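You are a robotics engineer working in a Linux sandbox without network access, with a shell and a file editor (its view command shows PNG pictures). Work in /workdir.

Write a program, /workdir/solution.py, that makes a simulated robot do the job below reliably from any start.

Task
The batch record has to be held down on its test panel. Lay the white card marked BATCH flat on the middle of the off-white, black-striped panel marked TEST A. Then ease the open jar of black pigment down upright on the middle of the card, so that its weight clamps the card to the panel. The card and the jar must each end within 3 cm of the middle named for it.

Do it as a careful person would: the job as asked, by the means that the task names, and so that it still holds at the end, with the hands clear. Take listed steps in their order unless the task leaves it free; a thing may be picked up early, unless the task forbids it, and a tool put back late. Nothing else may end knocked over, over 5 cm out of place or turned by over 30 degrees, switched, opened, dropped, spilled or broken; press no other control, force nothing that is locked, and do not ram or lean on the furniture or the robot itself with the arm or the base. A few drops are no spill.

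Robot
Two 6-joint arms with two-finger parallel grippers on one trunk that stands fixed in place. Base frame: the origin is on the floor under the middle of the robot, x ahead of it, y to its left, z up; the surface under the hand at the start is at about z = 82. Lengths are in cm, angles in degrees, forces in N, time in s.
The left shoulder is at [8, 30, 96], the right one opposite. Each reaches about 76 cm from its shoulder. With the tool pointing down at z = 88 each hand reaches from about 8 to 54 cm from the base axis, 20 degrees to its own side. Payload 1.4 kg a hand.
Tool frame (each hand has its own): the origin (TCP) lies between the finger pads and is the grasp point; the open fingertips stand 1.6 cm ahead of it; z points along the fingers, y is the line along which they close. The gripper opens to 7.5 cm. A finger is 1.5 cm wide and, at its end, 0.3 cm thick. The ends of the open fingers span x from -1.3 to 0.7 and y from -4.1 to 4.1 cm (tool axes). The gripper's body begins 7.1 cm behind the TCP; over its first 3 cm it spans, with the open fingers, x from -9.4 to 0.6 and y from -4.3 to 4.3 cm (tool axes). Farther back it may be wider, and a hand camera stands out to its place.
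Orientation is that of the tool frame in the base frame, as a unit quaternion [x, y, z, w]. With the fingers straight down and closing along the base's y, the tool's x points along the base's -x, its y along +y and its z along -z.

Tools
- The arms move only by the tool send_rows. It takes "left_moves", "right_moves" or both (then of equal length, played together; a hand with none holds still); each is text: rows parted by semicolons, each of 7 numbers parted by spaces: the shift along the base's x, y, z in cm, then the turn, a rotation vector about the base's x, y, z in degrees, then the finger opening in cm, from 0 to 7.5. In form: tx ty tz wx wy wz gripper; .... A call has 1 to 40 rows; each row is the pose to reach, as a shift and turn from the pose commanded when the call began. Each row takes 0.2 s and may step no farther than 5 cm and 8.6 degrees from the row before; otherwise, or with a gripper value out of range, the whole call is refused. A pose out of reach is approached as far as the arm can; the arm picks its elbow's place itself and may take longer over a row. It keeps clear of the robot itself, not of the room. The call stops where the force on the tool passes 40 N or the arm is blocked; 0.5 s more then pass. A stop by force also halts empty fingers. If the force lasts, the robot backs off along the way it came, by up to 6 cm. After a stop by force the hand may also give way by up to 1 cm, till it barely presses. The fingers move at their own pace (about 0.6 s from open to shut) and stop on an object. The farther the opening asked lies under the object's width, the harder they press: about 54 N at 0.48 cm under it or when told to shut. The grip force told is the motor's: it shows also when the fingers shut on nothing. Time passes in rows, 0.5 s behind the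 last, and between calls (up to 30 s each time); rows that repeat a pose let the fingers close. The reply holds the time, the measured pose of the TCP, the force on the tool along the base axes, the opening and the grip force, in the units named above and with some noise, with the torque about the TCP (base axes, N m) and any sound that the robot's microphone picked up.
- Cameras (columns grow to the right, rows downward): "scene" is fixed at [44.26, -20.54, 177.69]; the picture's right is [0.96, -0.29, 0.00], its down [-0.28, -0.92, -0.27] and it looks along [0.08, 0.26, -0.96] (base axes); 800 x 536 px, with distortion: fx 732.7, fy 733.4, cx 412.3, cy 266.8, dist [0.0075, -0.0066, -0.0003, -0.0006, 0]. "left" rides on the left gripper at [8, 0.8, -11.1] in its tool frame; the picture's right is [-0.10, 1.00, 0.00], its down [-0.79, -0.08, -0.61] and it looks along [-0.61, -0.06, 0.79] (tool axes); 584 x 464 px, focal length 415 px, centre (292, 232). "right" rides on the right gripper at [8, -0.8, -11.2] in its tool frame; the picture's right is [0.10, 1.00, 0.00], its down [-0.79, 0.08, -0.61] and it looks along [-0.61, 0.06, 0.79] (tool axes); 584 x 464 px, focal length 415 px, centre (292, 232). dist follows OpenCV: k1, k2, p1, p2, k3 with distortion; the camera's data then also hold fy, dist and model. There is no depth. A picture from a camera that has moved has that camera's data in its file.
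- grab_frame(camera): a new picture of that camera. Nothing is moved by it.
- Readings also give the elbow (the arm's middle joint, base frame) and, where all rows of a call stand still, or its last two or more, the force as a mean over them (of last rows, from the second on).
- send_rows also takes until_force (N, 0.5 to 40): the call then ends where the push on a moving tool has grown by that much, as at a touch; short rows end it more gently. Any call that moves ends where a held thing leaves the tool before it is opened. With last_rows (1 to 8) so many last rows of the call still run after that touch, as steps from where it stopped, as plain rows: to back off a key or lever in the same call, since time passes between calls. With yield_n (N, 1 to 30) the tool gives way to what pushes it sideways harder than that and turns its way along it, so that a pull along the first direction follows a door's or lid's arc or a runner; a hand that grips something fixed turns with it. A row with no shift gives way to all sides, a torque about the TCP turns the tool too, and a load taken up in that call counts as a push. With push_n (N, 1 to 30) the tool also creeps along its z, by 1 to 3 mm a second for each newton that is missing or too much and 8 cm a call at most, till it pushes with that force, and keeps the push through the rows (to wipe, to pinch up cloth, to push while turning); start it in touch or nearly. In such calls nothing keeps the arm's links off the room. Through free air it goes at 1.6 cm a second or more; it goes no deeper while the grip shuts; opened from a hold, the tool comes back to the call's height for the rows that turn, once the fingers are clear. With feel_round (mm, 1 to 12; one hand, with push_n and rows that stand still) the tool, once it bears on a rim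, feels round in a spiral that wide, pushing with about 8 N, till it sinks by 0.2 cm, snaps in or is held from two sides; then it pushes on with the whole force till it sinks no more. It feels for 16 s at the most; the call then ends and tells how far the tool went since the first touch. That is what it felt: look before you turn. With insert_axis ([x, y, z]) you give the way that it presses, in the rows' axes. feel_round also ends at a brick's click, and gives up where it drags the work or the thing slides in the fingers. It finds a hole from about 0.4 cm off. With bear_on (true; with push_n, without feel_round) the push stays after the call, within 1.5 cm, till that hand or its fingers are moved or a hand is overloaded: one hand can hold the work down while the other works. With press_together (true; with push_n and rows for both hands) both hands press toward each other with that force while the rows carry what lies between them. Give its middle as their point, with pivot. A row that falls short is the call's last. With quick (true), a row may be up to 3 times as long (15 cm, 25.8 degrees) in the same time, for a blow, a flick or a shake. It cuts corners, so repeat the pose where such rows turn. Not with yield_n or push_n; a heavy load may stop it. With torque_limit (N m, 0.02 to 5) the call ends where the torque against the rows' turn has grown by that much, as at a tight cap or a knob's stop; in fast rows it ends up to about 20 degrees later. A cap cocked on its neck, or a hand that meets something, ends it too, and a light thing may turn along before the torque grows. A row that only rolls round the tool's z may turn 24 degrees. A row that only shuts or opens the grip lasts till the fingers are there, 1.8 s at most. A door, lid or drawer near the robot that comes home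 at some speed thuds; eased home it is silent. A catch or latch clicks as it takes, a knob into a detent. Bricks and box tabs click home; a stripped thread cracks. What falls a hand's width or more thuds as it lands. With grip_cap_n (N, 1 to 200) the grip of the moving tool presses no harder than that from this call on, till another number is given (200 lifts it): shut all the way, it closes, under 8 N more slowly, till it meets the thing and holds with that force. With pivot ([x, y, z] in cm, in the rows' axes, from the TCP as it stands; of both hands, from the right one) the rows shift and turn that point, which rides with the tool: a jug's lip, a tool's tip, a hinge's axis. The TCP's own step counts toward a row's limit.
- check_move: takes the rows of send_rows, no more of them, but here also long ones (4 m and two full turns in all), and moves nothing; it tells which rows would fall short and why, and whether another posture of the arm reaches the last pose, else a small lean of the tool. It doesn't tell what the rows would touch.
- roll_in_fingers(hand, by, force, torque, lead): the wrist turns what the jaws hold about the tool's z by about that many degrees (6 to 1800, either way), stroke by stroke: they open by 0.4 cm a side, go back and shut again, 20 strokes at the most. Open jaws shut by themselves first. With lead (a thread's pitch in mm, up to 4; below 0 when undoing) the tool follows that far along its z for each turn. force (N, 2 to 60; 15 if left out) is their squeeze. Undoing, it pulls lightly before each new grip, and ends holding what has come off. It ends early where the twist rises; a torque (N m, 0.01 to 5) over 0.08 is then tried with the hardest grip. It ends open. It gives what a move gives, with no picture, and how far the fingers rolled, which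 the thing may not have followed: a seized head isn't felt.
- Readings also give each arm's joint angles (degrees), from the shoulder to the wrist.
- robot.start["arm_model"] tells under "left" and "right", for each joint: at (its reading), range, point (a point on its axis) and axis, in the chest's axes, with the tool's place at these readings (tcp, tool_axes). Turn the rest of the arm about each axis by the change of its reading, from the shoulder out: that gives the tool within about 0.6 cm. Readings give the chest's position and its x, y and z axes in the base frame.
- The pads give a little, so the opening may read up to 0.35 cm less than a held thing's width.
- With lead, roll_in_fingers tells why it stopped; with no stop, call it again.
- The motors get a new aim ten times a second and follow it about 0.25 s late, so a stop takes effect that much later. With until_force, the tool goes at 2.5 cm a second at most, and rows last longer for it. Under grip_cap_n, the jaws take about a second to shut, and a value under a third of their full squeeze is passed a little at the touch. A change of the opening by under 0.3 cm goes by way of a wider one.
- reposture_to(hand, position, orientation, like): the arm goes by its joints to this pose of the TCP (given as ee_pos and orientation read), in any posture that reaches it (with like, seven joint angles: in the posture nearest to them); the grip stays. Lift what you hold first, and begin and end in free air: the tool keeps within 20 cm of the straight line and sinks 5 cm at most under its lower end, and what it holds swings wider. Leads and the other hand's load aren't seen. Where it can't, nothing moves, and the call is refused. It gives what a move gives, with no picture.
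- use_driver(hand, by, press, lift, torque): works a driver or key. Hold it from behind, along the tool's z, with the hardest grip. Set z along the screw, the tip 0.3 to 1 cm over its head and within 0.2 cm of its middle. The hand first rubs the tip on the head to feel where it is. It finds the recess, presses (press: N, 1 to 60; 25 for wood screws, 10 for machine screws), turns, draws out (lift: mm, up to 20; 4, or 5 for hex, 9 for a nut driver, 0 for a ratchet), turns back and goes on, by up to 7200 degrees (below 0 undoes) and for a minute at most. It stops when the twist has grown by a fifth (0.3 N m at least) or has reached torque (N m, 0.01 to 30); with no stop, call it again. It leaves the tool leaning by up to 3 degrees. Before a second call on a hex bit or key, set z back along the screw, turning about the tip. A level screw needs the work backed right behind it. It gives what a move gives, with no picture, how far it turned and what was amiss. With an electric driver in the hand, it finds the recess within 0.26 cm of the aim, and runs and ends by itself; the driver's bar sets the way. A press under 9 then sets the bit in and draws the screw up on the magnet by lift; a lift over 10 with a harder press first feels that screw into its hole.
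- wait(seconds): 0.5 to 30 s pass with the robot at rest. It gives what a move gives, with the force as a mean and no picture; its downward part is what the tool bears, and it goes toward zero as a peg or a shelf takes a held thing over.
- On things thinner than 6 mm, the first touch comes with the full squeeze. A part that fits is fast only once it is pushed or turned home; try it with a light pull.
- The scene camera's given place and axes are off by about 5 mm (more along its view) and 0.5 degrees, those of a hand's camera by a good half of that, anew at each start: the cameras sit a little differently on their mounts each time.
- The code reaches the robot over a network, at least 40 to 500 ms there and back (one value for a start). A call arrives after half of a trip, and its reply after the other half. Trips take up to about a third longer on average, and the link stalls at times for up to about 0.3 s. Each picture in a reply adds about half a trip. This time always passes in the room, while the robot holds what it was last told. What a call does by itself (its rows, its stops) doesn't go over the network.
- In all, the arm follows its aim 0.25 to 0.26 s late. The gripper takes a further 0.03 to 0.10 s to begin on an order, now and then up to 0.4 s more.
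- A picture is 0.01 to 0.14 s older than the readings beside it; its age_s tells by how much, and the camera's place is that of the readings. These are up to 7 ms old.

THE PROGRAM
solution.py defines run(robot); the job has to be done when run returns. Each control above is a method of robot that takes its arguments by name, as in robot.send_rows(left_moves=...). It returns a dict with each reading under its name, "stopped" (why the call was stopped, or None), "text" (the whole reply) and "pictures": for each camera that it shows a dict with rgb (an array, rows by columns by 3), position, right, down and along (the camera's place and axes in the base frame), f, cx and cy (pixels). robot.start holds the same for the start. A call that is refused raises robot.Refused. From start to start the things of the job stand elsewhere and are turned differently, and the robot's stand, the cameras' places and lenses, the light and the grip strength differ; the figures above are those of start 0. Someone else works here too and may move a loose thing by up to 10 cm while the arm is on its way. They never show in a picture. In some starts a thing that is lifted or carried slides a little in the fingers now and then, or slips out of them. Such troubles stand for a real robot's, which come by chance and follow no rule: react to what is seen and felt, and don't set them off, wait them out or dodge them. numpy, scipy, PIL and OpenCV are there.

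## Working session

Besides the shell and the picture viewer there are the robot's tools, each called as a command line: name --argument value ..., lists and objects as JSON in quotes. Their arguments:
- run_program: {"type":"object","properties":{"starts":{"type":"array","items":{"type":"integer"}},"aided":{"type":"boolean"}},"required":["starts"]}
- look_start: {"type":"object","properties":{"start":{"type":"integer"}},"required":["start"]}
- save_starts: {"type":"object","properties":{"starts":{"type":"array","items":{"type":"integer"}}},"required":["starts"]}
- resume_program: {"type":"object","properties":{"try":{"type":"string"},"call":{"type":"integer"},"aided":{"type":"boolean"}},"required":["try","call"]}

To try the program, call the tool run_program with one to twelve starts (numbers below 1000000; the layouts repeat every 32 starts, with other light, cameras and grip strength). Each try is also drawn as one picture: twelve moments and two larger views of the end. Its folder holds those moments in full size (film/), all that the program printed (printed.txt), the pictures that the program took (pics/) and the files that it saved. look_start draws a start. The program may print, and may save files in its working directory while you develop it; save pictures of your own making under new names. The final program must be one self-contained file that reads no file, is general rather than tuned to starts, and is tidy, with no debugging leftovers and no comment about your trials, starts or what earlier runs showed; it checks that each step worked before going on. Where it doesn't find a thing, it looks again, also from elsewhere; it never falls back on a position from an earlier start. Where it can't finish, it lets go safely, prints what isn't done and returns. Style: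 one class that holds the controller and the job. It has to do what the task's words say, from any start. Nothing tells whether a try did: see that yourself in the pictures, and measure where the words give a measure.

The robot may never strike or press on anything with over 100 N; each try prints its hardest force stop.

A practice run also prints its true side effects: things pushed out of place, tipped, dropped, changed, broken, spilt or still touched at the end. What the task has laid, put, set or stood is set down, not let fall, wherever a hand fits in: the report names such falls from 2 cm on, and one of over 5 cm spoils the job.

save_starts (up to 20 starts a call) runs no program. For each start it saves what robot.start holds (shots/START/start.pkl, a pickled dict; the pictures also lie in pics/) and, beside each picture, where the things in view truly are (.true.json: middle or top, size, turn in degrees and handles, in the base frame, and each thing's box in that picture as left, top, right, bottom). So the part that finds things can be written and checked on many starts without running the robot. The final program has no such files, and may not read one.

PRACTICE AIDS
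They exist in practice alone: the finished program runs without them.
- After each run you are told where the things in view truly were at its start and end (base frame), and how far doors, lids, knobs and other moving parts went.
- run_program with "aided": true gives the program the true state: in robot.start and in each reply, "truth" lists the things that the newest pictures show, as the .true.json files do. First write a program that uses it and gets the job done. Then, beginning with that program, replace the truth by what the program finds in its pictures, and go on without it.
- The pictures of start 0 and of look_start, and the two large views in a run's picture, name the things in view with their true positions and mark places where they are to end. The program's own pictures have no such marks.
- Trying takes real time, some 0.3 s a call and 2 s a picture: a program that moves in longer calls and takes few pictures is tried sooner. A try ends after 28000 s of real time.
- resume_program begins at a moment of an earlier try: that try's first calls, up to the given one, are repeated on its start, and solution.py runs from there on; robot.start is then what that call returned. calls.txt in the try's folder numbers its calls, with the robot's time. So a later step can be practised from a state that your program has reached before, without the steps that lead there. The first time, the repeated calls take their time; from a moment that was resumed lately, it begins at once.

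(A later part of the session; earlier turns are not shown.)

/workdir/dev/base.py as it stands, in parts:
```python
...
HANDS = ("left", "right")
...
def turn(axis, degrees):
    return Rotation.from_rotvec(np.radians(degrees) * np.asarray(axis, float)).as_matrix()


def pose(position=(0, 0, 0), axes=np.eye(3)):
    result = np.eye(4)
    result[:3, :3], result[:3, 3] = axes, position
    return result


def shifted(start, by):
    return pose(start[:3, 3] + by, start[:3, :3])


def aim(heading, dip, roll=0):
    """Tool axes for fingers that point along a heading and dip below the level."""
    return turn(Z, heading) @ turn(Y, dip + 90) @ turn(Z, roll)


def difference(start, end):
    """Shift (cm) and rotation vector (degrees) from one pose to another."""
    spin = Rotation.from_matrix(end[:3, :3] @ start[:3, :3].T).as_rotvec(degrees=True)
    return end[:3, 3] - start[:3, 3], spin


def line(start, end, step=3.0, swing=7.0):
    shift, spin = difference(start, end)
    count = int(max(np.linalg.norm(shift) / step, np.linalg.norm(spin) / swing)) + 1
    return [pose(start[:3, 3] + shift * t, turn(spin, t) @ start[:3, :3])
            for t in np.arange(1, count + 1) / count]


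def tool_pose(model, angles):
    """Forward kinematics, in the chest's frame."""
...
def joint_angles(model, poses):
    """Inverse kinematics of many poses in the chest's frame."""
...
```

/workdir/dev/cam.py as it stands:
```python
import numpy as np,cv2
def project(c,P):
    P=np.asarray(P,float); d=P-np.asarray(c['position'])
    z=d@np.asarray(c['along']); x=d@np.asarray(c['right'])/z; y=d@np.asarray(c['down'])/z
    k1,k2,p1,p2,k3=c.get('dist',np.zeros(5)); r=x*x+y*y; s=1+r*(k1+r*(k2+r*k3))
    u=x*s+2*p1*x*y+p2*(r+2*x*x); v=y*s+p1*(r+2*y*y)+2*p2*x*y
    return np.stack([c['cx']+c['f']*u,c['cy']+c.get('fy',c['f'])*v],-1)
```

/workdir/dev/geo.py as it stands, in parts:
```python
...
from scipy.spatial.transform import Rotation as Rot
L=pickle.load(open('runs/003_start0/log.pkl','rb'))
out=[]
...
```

```bash
cd /workdir; cat > dev/proto.py <<'E'

import pickle
np.set_printoptions(precision=2,suppress=True,linewidth=200)
class Job:
    def __init__(s,robot):
        s.robot=robot; s.now=robot.start; s.model=robot.start['arm_model']
        s.chest=pose(robot.start['chest position']); s.cmd={h:s.read(h) for h in HANDS}; s.gap={h:7.5 for h in HANDS}; s.log=[]
    def read(s,h): return pose(s.now[h+'_ee_pos'],Rotation.from_quat(s.now[h+'_orientation']).as_matrix())
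    def ik(s,h,T): return joint_angles(s.model[h],np.linalg.inv(s.chest)@np.array(T))
    def follow(s,h,path,gap=None,hold=2,tag='',**kw):
        path=list(path)+[path[-1]]*hold
        g=np.broadcast_to(s.gap[h] if gap is None else gap,len(path)-hold); g=list(g)+[g[-1]]*hold
        for i in range(0,len(path),40):
            rows=[[*np.concatenate(difference(s.cmd[h],T)),gg] for T,gg in zip(path[i:i+40],g[i:i+40])]
            s.now=s.robot.send_rows(**{h+'_moves':';'.join(' '.join('%.3f'%v for v in r) for r in rows)},**kw)
            s.cmd[h]=path[i:i+40][-1]
            if s.now['stopped']: break
        s.gap[h]=g[-1]; r=s.now
        print(tag,r['time_s'],s.read(h)[:3,3],'err',*difference(s.cmd[h],s.read(h)),'F',r.get(h+'_mean force',r[h+'_wrist_force']),'gap',r[h+'_finger_gap'],r[h+'_finger_force'],r['stopped'],{k:v for k,v in r.items() if not k.startswith(('left','right','chest','t','pict','stopped'))})
        if r['stopped']: s.cmd[h]=s.read(h)
    def swing(s,h,T,**kw):
        q,room=s.ik(h,[s.cmd[h],T])
        if room.min()<2: print('room',room)
        n=int(np.abs(q[1]-q[0]).sum()/8)+1
        s.follow(h,[s.chest@tool_pose(s.model[h],q[0]+(q[1]-q[0])*k/n) for k in range(1,n+1)],**kw)
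    def go(s,h,T,step=3,sw=7,**kw): s.follow(h,line(s.cmd[h],T,step,sw),**kw)
    def look(s,cam,tag=''):
        r=s.robot.grab_frame(camera=cam)
        s.log.append(dict(tag=tag,cam=cam,pic=r['pictures'][cam],truth=r.get('truth'),now={k:v for k,v in s.now.items() if k not in('pictures','truth')}))
        s.truth=r['truth']
        if cam=='scene': print('   truth',tag,[(t['name'][:7],t['centre'],t['yaw'],t['tilt']) for t in s.truth[:5] if t['name'] in('batch board','test panel','stock carton') or t is s.get('pigment jar')])
    def get(s,n):
        return ([t for t in s.truth if t['name']==n]+[None])[0]
    def both(s,h,tag): s.look(h,tag); s.look('scene',tag)
    def run(s):
        for h,sg in(('left',1),('right',-1)):
            s.go(h,pose([28,sg*55,104],aim(sg*48,70)),tag='park')
        h='right'
        s.both(h,'start')
        c=np.array(s.get('batch board')['centre'])
        G=pose(c+[-3.8+1.3,-6.35+.7,.15],aim(40,0,90))
        s.swing(h,shifted(G@pose([0,0,-6]),[0,0,8]),tag='look'); s.both(h,'cardlook')
        s.go(h,G@pose([0,0,-5]),gap=4,tag='pre'); s.both(h,'cardpre')
        s.go(h,G,1,tag='in'); s.both(h,'cardin')
        s.follow(h,[G]*5,gap=0,tag='shut'); s.both(h,'cardshut')
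        s.go(h,shifted(G,[0,0,2]),.7,tag='lift'); s.both(h,'cardlift')
        s.go(h,shifted(G,[-9,-6,2]),2,tag='back'); s.both(h,'cardback')
        p=np.array(s.get('test panel')['centre'])+[0,0,.4]
        yaw=40; inh=np.linalg.inv(G)@np.array([[*(c+[a*3.8,b*6.35,0]),1] for a in(-1,1) for b in(-1,1)]).T
        R=aim(yaw,17,90); k=(R@inh[:3]).T
        P=pose(p-[*k.mean(0)[:2],k[:,2].min()],R)
        s.swing(h,shifted(P,[0,0,7]),tag='over'); s.both(h,'cardover')
        s.go(h,P,1,tag='down'); s.both(h,'carddown')
        s.follow(h,[P]*4,gap=[.6,1.2,1.8,2.4],tag='open'); s.both(h,'cardopen')
        Q=pose([*P[:2,3],82.6+2.4],aim(yaw,35,90))
        s.go(h,Q,.5,3,tag='tip'); s.both(h,'cardtip')
        s.go(h,shifted(Q,turn(Z,yaw)@[-5,0,0]),.7,tag='out'); s.both(h,'cardout')
        s.go(h,shifted(s.cmd[h],[0,0,12]),tag='up')
        s.look('scene')
        j=np.array(s.get('pigment jar')['centre'])
        G=pose([j[0],j[1],85.2],aim(-5,43))
        s.swing(h,shifted(G,[-9,0,10]),gap=7.5,tag='jarlook'); s.both(h,'jarlook')
        j=np.array(s.get('pigment jar')['centre'])
        G=pose([j[0],j[1],85.2],aim(-5,43))
        s.go(h,shifted(G,[-6,.5,2]),tag='jarpre'); s.both(h,'jarpre')
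        s.go(h,G,1,tag='jarin'); s.both(h,'jarin')
        s.follow(h,[G]*5,gap=0,tag='shut'); s.both(h,'jarshut')
        s.go(h,shifted(G,[-1,0,2]),.7,tag='lift'); s.both(h,'jarlift')
        P=pose([p[0],p[1],86.0],aim(10,43))
        s.go(h,shifted(P,[0,0,1.5]),2,tag='over'); s.both(h,'jarover')
        s.go(h,P,.4,tag='down'); s.both(h,'jardown')
        s.go(h,shifted(P,[0,0,-.7]),.4,tag='press'); s.both(h,'jarpress')
        s.go(h,P,.4,tag='down')
        s.follow(h,[P]*4,gap=7.5,tag='open')
        s.go(h,shifted(P,[-2,0,9]),1.5,tag='up'); s.both(h,'jarup')
        s.swing(h,pose([28,-55,104],aim(-48,70)),tag='park'); s.look('scene','end')
def run(robot):
    j=Job(robot)
    try: j.run()
    finally: pickle.dump(j.log,open('log.pkl','wb'))
E
cat dev/base.py dev/proto.py > solution.py
```

```text
(no output)
```

run_program --starts '[9]' --aided true

```text
start 9: the program ran to its end; ended at 86 s after 71 calls; force stops 0; side effects: none; picture: runs/004_start9/film.png
truly, at the start (base frame, cm): batch board middle [58.0, 7.0, 93.6], turned -90.0 degrees; test panel middle [44.5, -17.3, 82.3], turned -15.0 degrees; pigment jar middle [65.1, -15.2, 84.3], turned -35.0 degrees; lid drawer middle [56.0, 30.0, 70.3], slid to 0.0 (shut 0.0, open 36.0); pigment jar middle [66.0, -23.7, 84.3], turned 85.0 degrees; stock carton middle [58.0, 7.0, 87.7], turned -90.0 degrees; pigment jar middle [69.8, -27.9, 84.3], turned 170.0 degrees; pigment jar middle [69.4, -19.0, 84.3], turned -70.0 degrees; pigment jar middle [73.0, -23.3, 84.3], turned -110.0 degrees; pigment jar middle [73.8, -31.8, 84.3], turned -50.0 degrees; grinding plate middle [73.0, 24.0, 82.5], turned -88.0 degrees; pigment jar middle [70.2, -12.9, 84.3], turned -170.0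 degrees; pigment jar middle [74.7, -17.2, 84.3], turned -80.0 degrees; pigment jar middle [77.1, -27.2, 84.3], turned -70.0 degrees; test panel middle [68.5, 57.0, 82.3], turned -94.0 degrees; pigment jar middle [78.5, -21.7, 84.3], turned -150.0 degrees
truly, at the end (base frame, cm): batch board middle [44.7, -17.2, 82.7], turned -90.0 degrees; test panel middle [44.4, -17.4, 82.3], turned -15.0 degrees; pigment jar middle [45.4, -17.2, 85.2], turned -21.0 degrees; kitchen scale tare button middle [62.6, -67.0, 83.9], slid to -0.0 (shut 0.0, open 0.2)
truly, parts that move: lid drawer slides from 0 (shut) to 360 (open) mm: 0 at the start, 0 to 0 on the way, 0 at the end; kitchen scale tare button slides from 0 (shut) to 2 (open) mm: -0 at the start, -0 to -0 on the way, -0 at the end
 82.7], -90.0, 0), ('test pa', [44.4, -17.4, 82.3], -15.0, 0), ('pigment', [65.1, -15.2, 84.3], -35.0, 0)]
jarin 60.5 [ 65.06 -15.02  85.63] err [-0.04  0.18  0.43] [ 0.41 -0.6  -0.31] F [-8.53, -2.78, 0.09] gap 7.49 0.0 None {}
   truth jarin [('batch b', [44.7, -17.2, 82.7], -90.0, 0), ('test pa', [44.4, -17.4, 82.3], -15.0, 0), ('pigment', [65.1, -15.2, 84.3], -35.0, 0)]
shut 63.1 [ 65.11 -15.05  85.67] err [0.01 0.15 0.47] [ 0.21 -0.6  -0.15] F [-6.54, -1.76, 0.15] gap 5.08 53.1 None {}
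   truth jarshut [('batch b', [44.7, -17.2, 82.7], -90.0, 0), ('test pa', [44.4, -17.4, 82.3], -15.0, 0), ('pigment', [65.1, -14.9, 84.4], -35.0, 0)]
lift 65.3 [ 64.11 -15.23  86.19] err [ 0.01 -0.03 -1.01] [-0.18  0.7   0.03] F [6.25, 2.24, -2.02] gap 5.08 52.9 None {}
   truth jarlift [('batch b', [44.7, -17.2, 82.7], -90.0, 0), ('test pa', [44.4, -17.4, 82.3], -15.0, 0), ('pigment', [64.1, -15.2, 84.8], -35.0, 2)]
over 68.7 [ 44.39 -17.57  87.1 ] err [-0.11 -0.27 -0.4 ] [-0.38  1.25 -0.73] F [4.83, 1.55, -1.31] gap 5.08 53.2 None {}
   truth jarover [('batch b', [44.7, -17.2, 82.7], -90.0, 0), ('test pa', [44.4, -17.4, 82.3], -15.0, 0), ('pigment', [44.5, -17.7, 85.8], -21.0, 2)]
down 70.9 [ 44.68 -17.36  86.41] err [ 0.18 -0.06  0.41] [ 0.2  -0.04 -0.66] F [-0.51, -0.23, 2.26] gap 5.08 52.4 None {}
   truth jardown [('batch b', [44.7, -17.2, 82.7], -90.0, 0), ('test pa', [44.4, -17.4, 82.3], -15.0, 0), ('pigment', [44.9, -17.4, 85.2], -21.0, 0)]
press 72.9 [ 45.12 -17.19  86.41] err [0.62 0.11 1.11] [ 0.8  -1.64 -0.58] F [0.42, -0.19, 4.61] gap 5.08 53.2 None {}
   truth jarpress [('batch b', [44.7, -17.2, 82.7], -90.0, 0), ('test pa', [44.4, -17.4, 82.3], -15.0, 0), ('pigment', [45.3, -17.3, 85.2], -21.0, 1)]
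down 74.7 [ 45.12 -17.21  86.45] err [0.62 0.09 0.45] [ 0.8  -1.64 -0.58] F [1.29, 0.35, -1.7] gap 5.08 53.0 None {}
open 76.8 [ 44.86 -17.3   86.22] err [0.36 0.   0.22] [ 0.58 -0.78 -0.52] F [-0.03, -0.1, -0.34] gap 7.49 0.1 None {}
up 79.2 [ 42.37 -17.44  94.43] err [-0.13 -0.14 -0.57] [-0.02  0.66  0.27] F [-0.18, -1.39, -3.32] gap 7.49 0.1 None {}
   truth jarup [('batch b', [44.7, -17.2, 82.7], -90.0, 0), ('test pa', [44.4, -17.4, 82.3], -15.0, 0), ('pigment', [45.4, -17.2, 85.2], -21.0, 0)]
park 85.6 [ 27.94 -54.89 104.07] err [-0.06  0.11  0.07] [-0.03 -0.04 -0.18] F [-2.24, 3.79, -3.59] gap 7.49 0.1 None {}
   truth end [('batch b', [44.7, -17.2, 82.7], -90.0, 0), ('test pa', [44.4, -17.4, 82.3], -15.0, 0), ('pigment', [45.4, -17.2, 85.2], -21.0, 0)]
```

```bash
cd /workdir; head -30 runs/004_start9/printed.txt | sed "s/('test pa[^)]*), //; s/('pigment[^)]*)//" | cut -c1-190; cat > dev/sheet.py <<'E'
import sys,pickle,cv2,numpy as np
run,cam=sys.argv[1:3]; tags=sys.argv[3].split(',') if len(sys.argv)>3 else None
w=int(sys.argv[4]) if len(sys.argv)>4 else 400
L=[e for e in pickle.load(open(run+'/log.pkl','rb')) if (e['cam']=='scene')==(cam=='scene') and (not tags or tags==['all'] or e['tag'] in tags)]
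ims=[]
for e in L:
    i=e['pic']['rgb'][...,::-1]; i=cv2.resize(i,(w,w*i.shape[0]//i.shape[1]),interpolation=cv2.INTER_AREA); cv2.putText(i,e['tag'],(4,16),0,.6,(0,255,0),2); ims.append(i)
n=min(len(ims),1600//w)
while len(ims)%n: ims.append(ims[0]*0)
cv2.imwrite('/workdir/dev/v.jpg',np.vstack([np.hstack(ims[k:k+n]) for k in range(0,len(ims),n)]))
E
python3 dev/sheet.py runs/004_start9 hand cardlook,cardpre,cardin,cardlift,cardover,carddown,cardtip,cardout,jarlook,jarpre,jarin,jarover
```

```text
park 3.2 [ 27.92  54.98 103.92] err [-0.08 -0.02 -0.08] [ 0.45 -0.1   0.12] F [-3.33, -4.61, -4.47] gap 7.49 0.0 None {}
park 6.5 [ 27.92 -54.93 103.98] err [-0.08  0.07 -0.02] [-0.16  0.01 -0.1 ] F [-2.53, 3.21, -2.94] gap 7.49 0.1 None {}
   truth start [('batch b', [58.0, 7.0, 93.6], -90.0, 0), ]
look 17.9 [ 51.06  -2.67 102.25] err [ 0.16 -0.16  0.5 ] [-0.06 -0.51 -0.37] F [0.93, -0.15, 3.2] gap 7.49 0.1 None {}
   truth cardlook [('batch b', [58.0, 7.0, 93.6], -90.0, 0), , ('stock c', [58.0, 7.0, 87.7], -90.0, 0)]
pre 19.9 [51.52 -2.02 93.67] err [-0.15 -0.16 -0.08] [-0.6   0.64  0.13] F [-3.88, -1.97, 2.35] gap 4.0 0.1 None {}
   truth cardpre [('batch b', [58.0, 7.0, 93.6], -90.0, 0), , ('stock c', [58.0, 7.0, 87.7], -90.0, 0)]
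in 22.2 [55.37  1.2  94.29] err [-0.13 -0.15  0.54] [-0.02 -0.62  0.24] F [-4.15, -2.21, 1.97] gap 4.0 0.1 None {}
   truth cardin [('batch b', [58.0, 7.0, 93.6], -90.0, 0), , ('stock c', [58.0, 7.0, 87.7], -90.0, 0)]
shut 24.9 [55.38  1.19 94.28] err [-0.12 -0.16  0.53] [-0.02 -0.62  0.24] F [-4.03, -1.96, 2.11] gap 0.11 53.1 None {}
   truth cardshut [('batch b', [58.0, 7.0, 94.2], -90.0, 1), , ('stock c', [58.0, 7.0, 87.7], -90.0, 0)]
lift 27.0 [55.41  1.21 94.91] err [-0.09 -0.14 -0.84] [-0.52  0.6   0.31] F [0.57, -0.54, -3.62] gap 0.11 53.2 None {}
   truth cardlift [('batch b', [58.0, 7.1, 94.6], -90.0, 1), , ('stock c', [58.0, 7.0, 87.7], -90.0, 0)]
back 29.6 [46.64 -4.55 95.12] err [ 0.14  0.1  -0.63] [-0.64  0.92  0.06] F [2.82, 1.85, -3.16] gap 0.11 53.1 None {}
   truth cardback [('batch b', [49.2, 1.5, 94.9], -90.0, 1), , ('stock c', [58.0, 7.0, 87.7], -90.0, 0)]
over 35.0 [ 42.48 -22.75  93.37] err [ 0.26  0.02 -0.14] [ 0.05  0.04 -0.02] F [3.72, 0.06, -2.97] gap 0.11 52.8 None {}
   truth cardover [('batch b', [44.9, -16.9, 91.6], -89.0, 17), ]
down 38.0 [ 42.34 -22.74  86.72] err [0.12 0.03 0.21] [ 0.2   0.14 -0.02] F [0.04, 0.56, 3.21] gap 0.11 53.5 None {}
   truth carddown [('batch b', [44.8, -17.0, 85.0], -89.0, 17), ]
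open 40.6 [ 42.33 -22.75  86.64] err [0.11 0.02 0.13] [ 0.09 -0.09 -0.06] F [0.85, -0.32, 2.11] gap 2.45 0.2 None {}
   truth cardopen [('batch b', [44.8, -17.0, 84.1], -89.0, 14), ]
tip 43.4 [ 42.11 -22.72  84.89] err [-0.11  0.05 -0.11] [ 0.8   0.27 -0.11] F [-0.78, -0.16, -2.32] gap 2.45 0.1 None {}
   truth cardtip [('batch b', [44.7, -17.0, 83.3], -91.0, 8), ]
out 46.4 [ 38.7 -26.   84.9] err [ 0.31 -0.02 -0.1 ] [-0.2   0.18 -0.38] F [3.51, -0.01, -2.04] gap 2.45 0.0 None {}
   truth cardout [('batch b', [44.7, -17.2, 82.7], -90.0, 0), ]
up 48.8 [ 38.33 -25.96  96.51] err [-0.06  0.02 -0.49] [-0.03  0.78 -0.35] F [-0.11, 1.07, -2.51] gap 2.45 0.1 None {}
   truth  [('batch b', [44.7, -17.2, 82.7], -90.0, 0), ]
jarlook 55.7 [ 55.96 -15.33  95.44] err [-0.14 -0.13  0.24] [ 0.64 -0.1  -0.22] F [-6.41, -2.85, -1.66] gap 7.49 0.0 None {}
   truth jarlook [('batch b', [44.7, -17.2, 82.7], -90.0, 0), ]
jarpre 57.7 [ 58.85 -14.6   87.43] err [-0.25  0.1   0.23] [ 0.19  0.28 -0.3 ] F [-4.0, -0.66, -0.1] gap 7.49 0.0 None {}
```

View /workdir/dev/v.jpg

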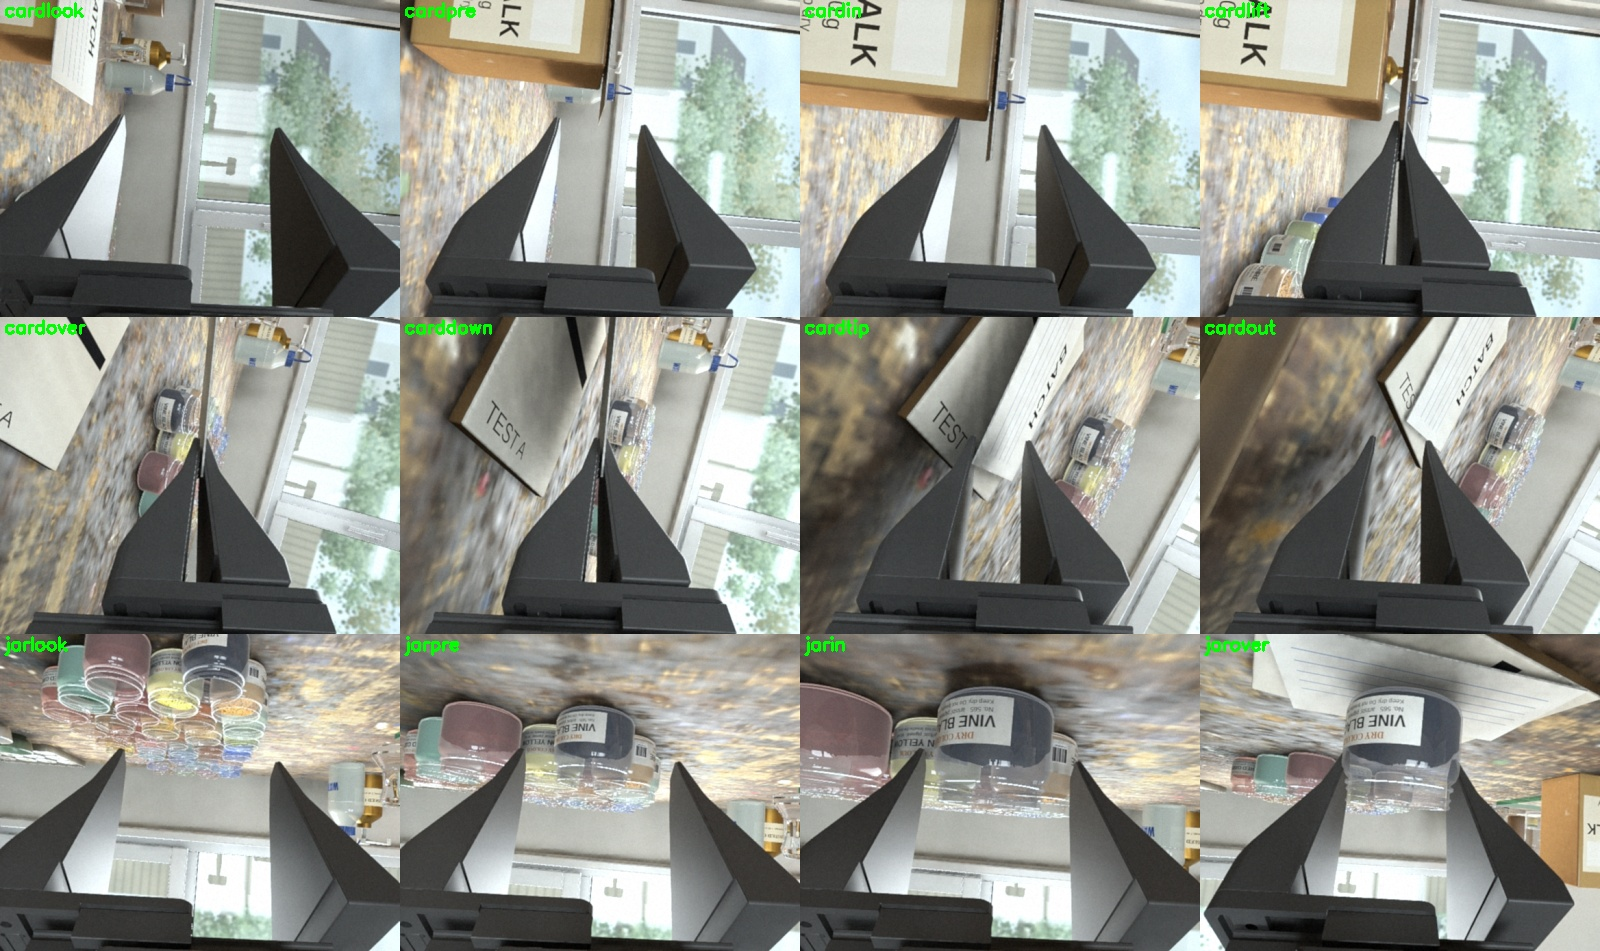

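```bash
cd /workdir; cat >> dev/proto.py <<'E'
import builtins
def print(*a):
    with open('out.txt','a') as f: builtins.print(*a,file=f)
E
cat dev/base.py dev/proto.py > solution.py
```

```text
(no output)
```

run_program --starts '[6,7,13,18,21,41,73,105]' --aided true

```text
start 6: the program ran to its end; ended at 110 s after 71 calls; force stops 0; side effects: none; picture: runs/005_start6/film.png
truly, at the start (base frame, cm): batch board middle [58.0, 12.0, 93.6], turned -90.0 degrees; test panel middle [43.8, -22.6, 82.3], turned -81.0 degrees; pigment jar middle [65.1, -10.2, 84.3], turned -35.0 degrees; lid drawer middle [56.0, 35.0, 70.3], slid to 0.0 (shut 0.0, open 36.0); stock carton middle [58.0, 12.0, 87.7], turned -90.0 degrees; pigment jar middle [66.0, -18.7, 84.3], turned 85.0 degrees; pigment jar middle [69.8, -22.9, 84.3], turned 170.0 degrees; grinding plate middle [73.0, 29.0, 82.5], turned -88.0 degrees; pigment jar middle [69.4, -14.0, 84.3], turned -70.0 degrees; pigment jar middle [73.8, -26.8, 84.3], turned -50.0 degrees; pigment jar middle [73.0, -18.3, 84.3], turned -110.0 degrees; pigment jar middle [70.2, -7.9, 84.3], turned -170.0 degrees; pigment jar middle [77.1, -22.2, 84.3], turned -70.0 degrees; pigment jar middle [74.7, -12.2, 84.3], turned -80.0 degrees; kitchen scale tare button middle [62.6, -62.0, 83.9], slid to -0.0 (shut 0.0, open 0.2); pigment jar middle [80.2, -26.8, 84.3], turned 10.0 degrees
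truly, at the end (base frame, cm): batch board middle [43.4, -21.4, 82.7], turned -95.0 degrees; test panel middle [43.8, -22.6, 82.3], turned -81.0 degrees; pigment jar middle [44.1, -22.5, 85.2], turned -20.0 degrees; kitchen scale tare button middle [62.6, -62.0, 83.9], slid to -0.0 (shut 0.0, open 0.2); paper drawer middle [56.0, -65.0, 70.3], slid to 0.0 (shut 0.0, open 36.0)
truly, parts that move: lid drawer slides from 0 (shut) to 360 (open) mm: 0 at the start, 0 to 0 on the way, 0 at the end; kitchen scale tare button slides from 0 (shut) to 2 (open) mm: -0 at the start, -0 to -0 on the way, -0 at the end; paper drawer slides from 0 (shut) to 360 (open) mm: 0 at the start, 0 to 0 on the way, 0 at the end

start 7: the program ran to its end; ended at 89 s after 71 calls; force stops 0; side effects: board was pushed out of place; picture: runs/005_start7/film.png
truly, at the start (base frame, cm): batch board middle [58.0, 12.0, 93.6], turned -90.0 degrees; test panel middle [40.2, -12.4, 82.3], turned 29.0 degrees; pigment jar middle [65.1, -10.2, 84.3], turned -35.0 degrees; stock carton middle [58.0, 12.0, 87.7], turned -90.0 degrees; pigment jar middle [66.0, -18.7, 84.3], turned 85.0 degrees; pigment jar middle [69.8, -22.9, 84.3], turned 170.0 degrees; grinding plate middle [73.0, 29.0, 82.5], turned -88.0 degrees; pigment jar middle [69.4, -14.0, 84.3], turned -70.0 degrees; pigment jar middle [73.8, -26.8, 84.3], turned -50.0 degrees; pigment jar middle [73.0, -18.3, 84.3], turned -110.0 degrees; pigment jar middle [70.2, -7.9, 84.3], turned -170.0 degrees; pigment jar middle [77.1, -22.2, 84.3], turned -70.0 degrees; pigment jar middle [74.7, -12.2, 84.3], turned -80.0 degrees; kitchen scale tare button middle [62.6, -62.0, 83.9], slid to -0.0 (shut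 0.0, open 0.2); pigment jar middle [80.2, -26.8, 84.3], turned 10.0 degrees; pigment jar middle [78.5, -16.7, 84.3], turned -150.0 degrees
truly, at the end (base frame, cm): batch board middle [34.3, -12.6, 82.7], turned -107.0 degrees; test panel middle [34.5, -13.4, 82.3], turned 17.0 degrees; pigment jar middle [43.2, -12.0, 84.3], turned -8.0 degrees; kitchen scale tare button middle [62.6, -62.0, 83.9], slid to -0.0 (shut 0.0, open 0.2); paper drawer middle [56.0, -65.0, 70.3], slid to 0.0 (shut 0.0, open 36.0)
truly, parts that move: kitchen scale tare button slides from 0 (shut) to 2 (open) mm: -0 at the start, -0 to -0 on the way, -0 at the end; paper drawer slides from 0 (shut) to 360 (open) mm: 0 at the start, 0 to 0 on the way, 0 at the end

start 13: the program ran to its end; ended at 82 s after 71 calls; force stops 0; side effects: none; picture: runs/005_start13/film.png
truly, at the start (base frame, cm): batch board middle [58.0, 12.0, 93.6], turned -90.0 degrees; test panel middle [40.7, -8.1, 82.3], turned 23.0 degrees; pigment jar middle [65.1, -10.2, 84.3], turned -35.0 degrees; stock carton middle [58.0, 12.0, 87.7], turned -90.0 degrees; pigment jar middle [66.0, -18.7, 84.3], turned 85.0 degrees; pigment jar middle [69.8, -22.9, 84.3], turned 170.0 degrees; grinding plate middle [73.0, 29.0, 82.5], turned -88.0 degrees; pigment jar middle [69.4, -14.0, 84.3], turned -70.0 degrees; pigment jar middle [73.8, -26.8, 84.3], turned -50.0 degrees; pigment jar middle [73.0, -18.3, 84.3], turned -110.0 degrees; pigment jar middle [70.2, -7.9, 84.3], turned -170.0 degrees; pigment jar middle [77.1, -22.2, 84.3], turned -70.0 degrees; pigment jar middle [74.7, -12.2, 84.3], turned -80.0 degrees; pigment jar middle [80.2, -26.8, 84.3], turned 10.0 degrees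; pigment jar middle [78.5, -16.7, 84.3], turned -150.0 degrees; pigment jar middle [75.8, -6.4, 84.3], turned 170.0 degrees
truly, at the end (base frame, cm): batch board middle [40.1, -7.5, 82.7], turned -96.0 degrees; test panel middle [40.6, -8.2, 82.3], turned 22.0 degrees; pigment jar middle [41.5, -8.1, 85.2], turned -20.0 degrees; kitchen scale tare button middle [62.6, -62.0, 83.9], slid to -0.0 (shut 0.0, open 0.2); paper drawer middle [56.0, -65.0, 70.3], slid to 0.0 (shut 0.0, open 36.0)
truly, parts that move: kitchen scale tare button slides from 0 (shut) to 2 (open) mm: -0 at the start, -0 to -0 on the way, -0 at the end; paper drawer slides from 0 (shut) to 360 (open) mm: 0 at the start, 0 to 0 on the way, 0 at the end

start 18: the program ran to its end; ended at 98 s after 71 calls; force stops 0; side effects: none; picture: runs/005_start18/film.png
truly, at the start (base frame, cm): batch board middle [58.0, 12.0, 93.6], turned -90.0 degrees; test panel middle [47.7, -20.6, 82.3], turned 125.0 degrees; pigment jar middle [65.1, -10.2, 84.3], turned -35.0 degrees; lid drawer middle [56.0, 35.0, 70.3], slid to 0.0 (shut 0.0, open 36.0); stock carton middle [58.0, 12.0, 87.7], turned -90.0 degrees; pigment jar middle [66.0, -18.7, 84.3], turned 85.0 degrees; pigment jar middle [69.8, -22.9, 84.3], turned 170.0 degrees; grinding plate middle [73.0, 29.0, 82.5], turned -88.0 degrees; pigment jar middle [69.4, -14.0, 84.3], turned -70.0 degrees; pigment jar middle [73.8, -26.8, 84.3], turned -50.0 degrees; pigment jar middle [73.0, -18.3, 84.3], turned -110.0 degrees; pigment jar middle [70.2, -7.9, 84.3], turned -170.0 degrees; pigment jar middle [77.1, -22.2, 84.3], turned -70.0 degrees; pigment jar middle [74.7, -12.2, 84.3], turned -80.0 degrees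; pigment jar middle [80.2, -26.8, 84.3], turned 10.0 degrees; pigment jar middle [78.5, -16.7, 84.3], turned -150.0 degrees
truly, at the end (base frame, cm): batch board middle [48.2, -20.1, 82.7], turned -89.0 degrees; test panel middle [47.7, -20.6, 82.3], turned 125.0 degrees; pigment jar middle [48.3, -20.2, 85.2], turned -20.0 degrees; kitchen scale tare button middle [62.6, -62.0, 83.9], slid to -0.0 (shut 0.0, open 0.2)
truly, parts that move: lid drawer slides from 0 (shut) to 360 (open) mm: 0 at the start, 0 to 0 on the way, 0 at the end; paper drawer slides from 0 (shut) to 360 (open) mm: 0 at the start, 0 to 0 on the way, 0 at the end; kitchen scale tare button slides from 0 (shut) to 2 (open) mm: -0 at the start, -0 to -0 on the way, -0 at the end

start 21: the program ran to its end; ended at 83 s after 71 calls; force stops 0; side effects: none; picture: runs/005_start21/film.png
truly, at the start (base frame, cm): batch board middle [58.0, 2.0, 93.6], turned -90.0 degrees; test panel middle [48.9, -22.7, 82.3], turned 138.0 degrees; pigment jar middle [65.1, -20.2, 84.3], turned -35.0 degrees; lid drawer middle [56.0, 25.0, 70.3], slid to 0.0 (shut 0.0, open 36.0); pigment jar middle [66.0, -28.7, 84.3], turned 85.0 degrees; pigment jar middle [69.8, -32.9, 84.3], turned 170.0 degrees; pigment jar middle [69.4, -24.0, 84.3], turned -70.0 degrees; pigment jar middle [70.2, -17.9, 84.3], turned -170.0 degrees; stock carton middle [58.0, 2.0, 87.7], turned -90.0 degrees; pigment jar middle [73.0, -28.3, 84.3], turned -110.0 degrees; pigment jar middle [73.8, -36.8, 84.3], turned -50.0 degrees; grinding plate middle [73.0, 19.0, 82.5], turned -88.0 degrees; pigment jar middle [74.7, -22.2, 84.3], turned -80.0 degrees; test panel middle [68.5, 52.0, 82.3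], turned -94.0 degrees; pigment jar middle [77.1, -32.2, 84.3], turned -70.0 degrees; pigment jar middle [75.8, -16.4, 84.3], turned 170.0 degrees
truly, at the end (base frame, cm): batch board middle [48.6, -22.1, 82.7], turned -98.0 degrees; test panel middle [48.7, -23.0, 82.3], turned 137.0 degrees; pigment jar middle [49.6, -22.4, 85.2], turned -20.0 degrees; kitchen scale tare button middle [62.6, -72.0, 83.9], slid to -0.0 (shut 0.0, open 0.2)
truly, parts that move: lid drawer slides from 0 (shut) to 360 (open) mm: 0 at the start, 0 to 0 on the way, 0 at the end; kitchen scale tare button slides from 0 (shut) to 2 (open) mm: -0 at the start, -0 to -0 on the way, -0 at the end

start 41: the program ran to its end; ended at 83 s after 71 calls; force stops 0; side effects: none; picture: runs/005_start41/film.png
truly, at the start (base frame, cm): batch board middle [58.0, 7.0, 93.6], turned -90.0 degrees; test panel middle [44.5, -17.3, 82.3], turned -15.0 degrees; pigment jar middle [65.1, -15.2, 84.3], turned -35.0 degrees; pigment jar middle [66.0, -23.7, 84.3], turned 85.0 degrees; stock carton middle [58.0, 7.0, 87.7], turned -90.0 degrees; pigment jar middle [69.8, -27.9, 84.3], turned 170.0 degrees; pigment jar middle [69.4, -19.0, 84.3], turned -70.0 degrees; pigment jar middle [73.0, -23.3, 84.3], turned -110.0 degrees; pigment jar middle [73.8, -31.8, 84.3], turned -50.0 degrees; grinding plate middle [73.0, 24.0, 82.5], turned -88.0 degrees; pigment jar middle [70.2, -12.9, 84.3], turned -170.0 degrees; pigment jar middle [74.7, -17.2, 84.3], turned -80.0 degrees; pigment jar middle [77.1, -27.2, 84.3], turned -70.0 degrees; test panel middle [68.5, 57.0, 82.3], turned -94.0 degrees; pigment jar middle [78.5, -21.7, 84.3], turned -150.0 degrees; pigment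 jar middle [80.2, -31.8, 84.3], turned 10.0 degrees
truly, at the end (base frame, cm): batch board middle [44.5, -17.1, 82.7], turned -91.0 degrees; test panel middle [44.4, -17.4, 82.3], turned -15.0 degrees; pigment jar middle [45.5, -17.2, 85.2], turned -21.0 degrees

start 73: the program ran to its end; ended at 90 s after 71 calls; force stops 0; side effects: none; picture: runs/005_start73/film.png
truly, at the start (base frame, cm): batch board middle [58.0, 7.0, 93.6], turned -90.0 degrees; test panel middle [44.5, -17.3, 82.3], turned -15.0 degrees; pigment jar middle [65.1, -15.2, 84.3], turned -35.0 degrees; lid drawer middle [56.0, 30.0, 70.3], slid to 0.0 (shut 0.0, open 36.0); pigment jar middle [66.0, -23.7, 84.3], turned 85.0 degrees; stock carton middle [58.0, 7.0, 87.7], turned -90.0 degrees; pigment jar middle [69.8, -27.9, 84.3], turned 170.0 degrees; pigment jar middle [69.4, -19.0, 84.3], turned -70.0 degrees; pigment jar middle [73.0, -23.3, 84.3], turned -110.0 degrees; grinding plate middle [73.0, 24.0, 82.5], turned -88.0 degrees; pigment jar middle [73.8, -31.8, 84.3], turned -50.0 degrees; pigment jar middle [70.2, -12.9, 84.3], turned -170.0 degrees; pigment jar middle [74.7, -17.2, 84.3], turned -80.0 degrees; pigment jar middle [77.1, -27.2, 84.3], turned -70.0 degrees; pigment jar middle [78.5, -21.7, 84.3], turned -150.0 degrees; test panel middle [68.5, 57.0, 82.3], turned -94.0 degrees
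truly, at the end (base frame, cm): batch board middle [44.2, -17.1, 82.7], turned -92.0 degrees; test panel middle [44.5, -17.3, 82.3], turned -15.0 degrees; pigment jar middle [45.3, -17.2, 85.2], turned -20.0 degrees
truly, parts that move: lid drawer slides from 0 (shut) to 360 (open) mm: 0 at the start, 0 to 0 on the way, 0 at the end

start 105: the program ran to its end; ended at 81 s after 71 calls; force stops 0; side effects: none; picture: runs/005_start105/film.png
truly, at the start (base frame, cm): batch board middle [58.0, 7.0, 93.6], turned -90.0 degrees; test panel middle [44.5, -17.3, 82.3], turned -15.0 degrees; pigment jar middle [65.1, -15.2, 84.3], turned -35.0 degrees; pigment jar middle [66.0, -23.7, 84.3], turned 85.0 degrees; stock carton middle [58.0, 7.0, 87.7], turned -90.0 degrees; pigment jar middle [69.8, -27.9, 84.3], turned 170.0 degrees; pigment jar middle [69.4, -19.0, 84.3], turned -70.0 degrees; pigment jar middle [73.0, -23.3, 84.3], turned -110.0 degrees; grinding plate middle [73.0, 24.0, 82.5], turned -88.0 degrees; pigment jar middle [73.8, -31.8, 84.3], turned -50.0 degrees; pigment jar middle [70.2, -12.9, 84.3], turned -170.0 degrees; pigment jar middle [74.7, -17.2, 84.3], turned -80.0 degrees; pigment jar middle [77.1, -27.2, 84.3], turned -70.0 degrees; pigment jar middle [78.5, -21.7, 84.3], turned -150.0 degrees; test panel middle [68.5, 57.0, 82.3], turned -94.0 degrees; pigment jar middle [75.8, -11.4, 84.3], turned 170.0 degrees
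truly, at the end (base frame, cm): batch board middle [44.5, -17.0, 82.7], turned -90.0 degrees; test panel middle [44.5, -17.3, 82.3], turned -15.0 degrees; pigment jar middle [45.2, -17.3, 85.2], turned -20.0 degrees
```

```bash
cd /workdir; grep -A1 -E "^(shut|lift|over|down|tip|out)" runs/005_start7/out.txt | sed "s/('stock[^)]*)//" | cut -c1-170 | grep -v "^--" | head -22; for s in 6 13 18 21 41 73 105; do echo == $s; grep -E -B1 "truth (cardlift|carddown|jarlift|jardown)" runs/005_start$s/out.txt | grep -v "^--" | sed "s/('stock[^)]*)//; s/('test[^)]*)//; s/\] \[.*F / /" | sed "/truth jar/s/('batch[^)]*)//" | paste - - | tr -s ' \t' | cut -c1-200; done
```

```text
shut 25.0 [55.44  6.17 94.36] err [-0.06 -0.18  0.61] [ 0.17 -0.79  0.13] F [-2.7, -1.73, 1.67] gap 0.12 52.0 None {}
   truth cardshut [('batch b', [58.0, 12.0, 94.1], -90.0, 2), ('test pa', [40.2, -12.4, 82.3], 29.0, 0), ('pigment', [65.1, -10.2, 84.3], -35.0, 0), ]
lift 27.0 [55.49  6.2  94.84] err [-0.01 -0.15 -0.91] [-0.56  0.53  0.24] F [1.5, 0.49, -3.57] gap 0.12 50.2 None {}
   truth cardlift [('batch b', [58.0, 12.0, 94.3], -90.0, 2), ('test pa', [40.2, -12.4, 82.3], 29.0, 0), ('pigment', [65.1, -10.2, 84.3], -35.0, 0), ]
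over 35.3 [ 38.17 -17.8   93.48] err [ 0.25  0.07 -0.03] [-0.02 -0.12 -0.14] F [3.24, 1.35, -2.73] gap 0.12 50.9 None {}
   truth cardover [('batch b', [40.5, -12.0, 91.8], -90.0, 17), ('test pa', [40.2, -12.4, 82.3], 29.0, 0), ('pigment', [65.1, -10.2, 84.3], -35.0, 0)]
down 38.3 [ 37.86 -17.82  86.5 ] err [-0.06  0.05 -0.01] [-0.    0.31 -0.12] F [-1.1, -0.01, 3.63] gap 0.12 51.2 None {}
   truth carddown [('batch b', [40.2, -12.0, 84.9], -89.0, 17), ('test pa', [40.2, -12.4, 82.3], 29.0, 0), ('pigment', [65.1, -10.2, 84.3], -35.0, 0)]
tip 43.8 [ 37.85 -17.88  85.01] err [-0.07 -0.01  0.01] [ 0.58 -0.08  0.2 ] F [0.17, -0.92, -3.08] gap 2.44 0.0 None {}
   truth cardtip [('batch b', [40.2, -11.9, 83.3], -91.0, 7), ('test pa', [40.2, -12.4, 82.3], 29.0, 0), ('pigment', [65.1, -10.2, 84.3], -35.0, 0)]
out 46.8 [ 34.32 -21.    84.98] err [ 0.23  0.08 -0.02] [-0.11 -0.1   0.03] F [2.99, 0.96, -3.31] gap 2.44 0.1 None {}
   truth cardout [('batch b', [39.7, -11.7, 82.7], -96.0, 0), ('test pa', [40.2, -12.4, 82.3], 29.0, 0), ('pigment', [65.1, -10.2, 84.3], -35.0, 0)]
shut 64.8 [ 65.19 -10.04  85.84] err [0.09 0.16 0.64] [ 0.48 -0.71  0.1 ] F [-2.44, -0.87, 0.71] gap 5.07 51.1 None {}
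   truth jarshut [('batch b', [39.7, -11.7, 82.7], -96.0, 0), ('test pa', [40.2, -12.4, 82.3], 29.0, 0), ('pigment', [65.2, -9.9, 84.3], -35.0, 0)]
lift 67.0 [ 64.13 -10.24  86.09] err [ 0.03 -0.04 -1.11] [-0.28  0.71  0.24] F [8.72, 3.56, -1.63] gap 5.07 50.6 None {}
   truth jarlift [('batch b', [39.7, -11.7, 82.7], -96.0, 0), ('test pa', [40.2, -12.4, 82.3], 29.0, 0), ('pigment', [64.1, -10.4, 84.5], -35.0, 2)]
over 71.0 [ 40.45 -12.34  87.41] err [ 0.25  0.06 -0.09] [ 0.04  0.3  -0.09] F [4.73, 2.4, -1.08] gap 4.71 51.2 None {}
   truth jarover [('batch b', [34.5, -12.6, 82.7], -107.0, 0), ('test pa', [34.7, -13.4, 82.3], 18.0, 0), ('pigment', [42.4, -12.3, 84.6], -8.0, 3)]
down 73.3 [ 40.54 -12.35  87.15] err [0.34 0.05 1.15] [ 0.5  -0.94 -0.31] F [-1.86, -1.59, 6.25] gap 4.71 50.9 None {}
   truth jardown [('batch b', [34.3, -12.6, 82.7], -107.0, 0), ('test pa', [34.5, -13.4, 82.3], 17.0, 0), ('pigment', [42.5, -12.3, 84.5], -8.0, 3)]
down 77.0 [ 41.2  -12.13  87.1 ] err [1.   0.27 1.1 ] [ 0.79 -2.67 -0.62] F [-0.3, -0.67, 1.21] gap 4.71 51.1 None {}
open 79.0 [ 40.6  -12.34  86.55] err [0.4  0.06 0.55] [ 0.1  -1.08 -0.24] F [0.19, -0.37, 1.75] gap 7.5 0.0 None {}
== 6
lift 32.2 [55.47 6.16 94.66] err [-0.03 -0.19 -1.09 [1.34, 0.13, -2.97] gap 0.09 50.8 None {}	 truth cardlift [('batch b', [58.0, 12.0, 94.3], -90.0, 4), , ('pigment', [65.1, -10.2, 84.3], -35.0, 0), 
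down 47.5 [ 41.64 -28.13 86.7 ] err [ 0.12 -0.06 0.19 [-0.03, -0.76, 2.81] gap 0.09 51.1 None {}	 truth carddown [('batch b', [43.9, -21.7, 86.0], -91.0, 14), , ('pigment', [65.1, -10.2, 84.3], -35.0,
lift 83.7 [ 64.07 -10.17 86.21] err [-0.03 0.03 -0.99 [10.25, 4.12, -1.88] gap 5.1 51.1 None {}	 truth jarlift [, , ('pigment', [64.1, -10.6, 84.7], -35.0, 2)]
down 91.6 [ 43.8 -22.57 86.33] err [0. 0.03 0.33 [0.54, 0.49, 3.01] gap 5.1 50.8 None {}	 truth jardown [, , ('pigment', [43.6, -22.6, 85.2], -20.0, 0)]
== 13
lift 25.4 [55.55 6.25 94.92] err [ 0.05 -0.1 -0.83 [2.13, 1.12, -3.29] gap 0.1 49.8 None {}	 truth cardlift [('batch b', [58.1, 12.1, 93.9], -90.0, 1), , ('pigment', [65.1, -10.2, 84.3], -35.0, 0), ]
down 35.1 [ 38.4 -13.56 86.59] err [-0.02 0.01 0.08 [-0.56, 0.44, 3.75] gap 0.1 50.5 None {}	 truth carddown [('batch b', [40.6, -7.7, 84.6], -89.0, 17), , ('pigment', [65.1, -10.2, 84.3], -35.0, 0)]
lift 61.5 [ 64.02 -10.3 85.99] err [-0.08 -0.1 -1.21 [6.18, 2.4, -1.68] gap 5.14 50.4 None {}	 truth jarlift [, , ('pigment', [64.1, -10.7, 84.5], -35.0, 2)]
down 67.1 [40.74 -8.01 86.42] err [0.04 0.09 0.42 [-0.24, -0.17, 2.8] gap 5.14 50.2 None {}	 truth jardown [, , ('pigment', [41.0, -8.4, 85.2], -20.0, 0), ]
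== 18
lift 29.9 [55.54 6.21 95.04] err [ 0.04 -0.14 -0.71 [2.11, 0.82, -3.73] gap 0.07 59.9 None {}	 truth cardlift [('batch b', [58.0, 12.2, 96.1], -90.0, 5), , ('pigment', [65.1, -10.2, 84.3], -35.0, 0), 
down 43.0 [ 45.53 -26.09 86.64] err [ 0.11 -0.02 0.13 [-0.72, 0.26, 2.99] gap 0.07 60.1 None {}	 truth carddown [('batch b', [48.1, -20.0, 86.0], -90.0, 13), , ('pigment', [65.1, -10.2, 84.3], -35.0, 
lift 74.7 [ 64.17 -10.22 86.15] err [ 0.07 -0.02 -1.05 [7.68, 3.21, -1.39] gap 5.03 59.6 None {}	 truth jarlift [, , ('pigment', [64.2, -10.3, 84.6], -35.0, 2)]
down 81.3 [ 47.7 -20.54 86.33] err [0. 0.06 0.33 [-1.44, 0.74, 2.88] gap 5.03 60.1 None {}	 truth jardown [, , ('pigment', [47.7, -20.3, 85.2], -20.0, 1)]
== 21
lift 26.8 [55.41 -3.86 94.81] err [-0.09 -0.21 -0.94 [0.53, -0.7, -3.1] gap 0.11 55.4 None {}	 truth cardlift [('batch b', [58.1, 2.1, 94.9], -91.0, 4), , ('pigment', [65.1, -20.2, 84.3], -35.0, 0), ]
down 38.0 [ 46.71 -28.16 86.69] err [0.09 0.01 0.18 [-0.65, 0.58, 2.6] gap 0.11 55.3 None {}	 truth carddown [('batch b', [49.4, -22.2, 85.2], -91.0, 17), , ('pigment', [65.1, -20.2, 84.3], -35.0, 0)]
lift 63.7 [ 64.06 -20.24 86.2 ] err [-0.04 -0.04 -1. [6.7, 1.45, -1.73] gap 5.07 54.4 None {}	 truth jarlift [, , ('pigment', [64.2, -20.1, 84.7], -35.0, 2)]
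down 68.9 [ 48.97 -22.64 86.51] err [0.07 0.06 0.51 [-0.34, 0.53, 3.13] gap 5.07 54.9 None {}	 truth jardown [, , ('pigment', [49.1, -22.5, 85.2], -20.0, 0)]
== 41
lift 26.3 [55.5 1.26 94.97] err [ 0. -0.09 -0.78 [0.89, 0.04, -3.05] gap 0.14 53.1 None {}	 truth cardlift [('batch b', [58.0, 7.0, 94.6], -90.0, 1), , ('pigment', [65.1, -15.2, 84.3], -35.0, 0), ]
down 37.0 [ 42.24 -22.79 86.71] err [ 0.02 -0.02 0.2 [0.28, -0.17, 3.51] gap 0.14 53.0 None {}	 truth carddown [('batch b', [44.7, -17.0, 85.0], -89.0, 17), , ('pigment', [65.1, -15.2, 84.3], -35.0, 0
lift 63.1 [ 64.15 -15.19 86.26] err [ 0.05 0.01 -0.94 [7.37, 2.46, -1.17] gap 5.08 53.1 None {}	 truth jarlift [, , ('pigment', [64.2, -15.2, 84.8], -35.0, 1)]
down 68.4 [ 44.66 -17.35 86.47] err [ 0.16 -0.05 0.47 [-0.57, -0.84, 3.03] gap 5.08 53.1 None {}	 truth jardown [, , ('pigment', [44.8, -17.4, 85.2], -21.0, 0)]
== 73
lift 28.1 [55.6 1.31 95.37] err [ 0.1 -0.04 -0.38 [3.93, 1.54, -3.42] gap 0.12 52.9 None {}	 truth cardlift [('batch b', [58.0, 7.1, 95.1], -90.0, 0), , ('pigment', [65.1, -15.2, 84.3], -35.0, 0), ]
down 39.4 [ 42.32 -22.75 86.67] err [0.1 0.02 0.16 [0.68, -0.11, 2.93] gap 0.12 52.6 None {}	 truth carddown [('batch b', [44.6, -17.0, 84.9], -89.0, 17), , ('pigment', [65.1, -15.2, 84.3], -35.0, 0)]
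lift 68.5 [ 64.18 -15.23 86.32] err [ 0.08 -0.03 -0.88 [7.59, 2.84, -1.69] gap 5.08 52.6 None {}	 truth jarlift [, , ('pigment', [64.2, -15.1, 84.9], -34.0, 1)]
down 74.4 [ 44.58 -17.35 86.43] err [ 0.08 -0.05 0.43 [-0.05, -0.59, 2.59] gap 5.08 52.9 None {}	 truth jardown [, , ('pigment', [44.8, -17.4, 85.2], -20.0, 0)]
== 105
lift 25.6 [55.48 1.19 95.02] err [-0.02 -0.16 -0.73 [1.21, -0.13, -3.49] gap 0.12 53.0 None {}	 truth cardlift [('batch b', [58.0, 7.2, 94.7], -90.0, 0), , ('pigment', [65.1, -15.2, 84.3], -35.0, 0), 
down 35.7 [ 42.3 -22.77 86.64] err [ 0.08 -0. 0.13 [0.36, -0.01, 2.29] gap 0.12 53.0 None {}	 truth carddown [('batch b', [44.7, -16.8, 84.9], -89.0, 16), , ('pigment', [65.1, -15.2, 84.3], -35.0, 0)]
lift 61.2 [ 64. -15.15 86.23] err [-0.1 0.05 -0.97 [8.2, 2.48, -1.7] gap 5.07 53.0 None {}	 truth jarlift [, , ('pigment', [64.0, -15.2, 84.9], -34.0, 2)]
down 66.4 [ 44.58 -17.41 86.36] err [ 0.08 -0.11 0.36 [0.46, -0.15, 1.74] gap 5.07 52.8 None {}	 truth jardown [, , ('pigment', [44.7, -17.5, 85.2], -20.0, 1)]
```

```bash
cd /workdir; cat > dev/rect.py <<'E'
import sys; sys.path.insert(0,'dev')
from cam import *; import pickle,json
from base import turn,Z
def crop(c,t,s=20,W=9,H=9):
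    a,b=np.meshgrid(np.arange(-W,W,1/s),np.arange(H,-H,-1/s))
    P=np.stack([a,b,a*0],-1)@turn(Z,t['yaw']).T+[*t['centre'][:2],t['foot_top_z'][1]]
    uv=project(c,P).astype(np.float32)
    return cv2.remap(c['rgb'][...,::-1].copy(),uv[...,0],uv[...,1],cv2.INTER_CUBIC)
d=pickle.load(open('shots/0/start.pkl','rb')); c=d['pictures']['scene']
t=json.load(open('shots/0/pics/000_scene.true.json'))['things']
top=np.hstack([crop(c,t[0],30),crop(c,t[1],30)])
rows=[]
for tag in('','end'):
    r=[]
    for s in (6,7,13,18,21,73):
        L=pickle.load(open(f'runs/005_start{s}/log.pkl','rb'))
        e=[e for e in L if e['tag']==tag and e['cam']=='scene'][0]
        r.append(crop(e['pic'],e['truth'][0],10))
    rows.append(np.hstack(r))
cv2.imwrite('dev/v.jpg',np.vstack([top]+rows))
E
python3 dev/rect.py
```

```text
(no output)
```

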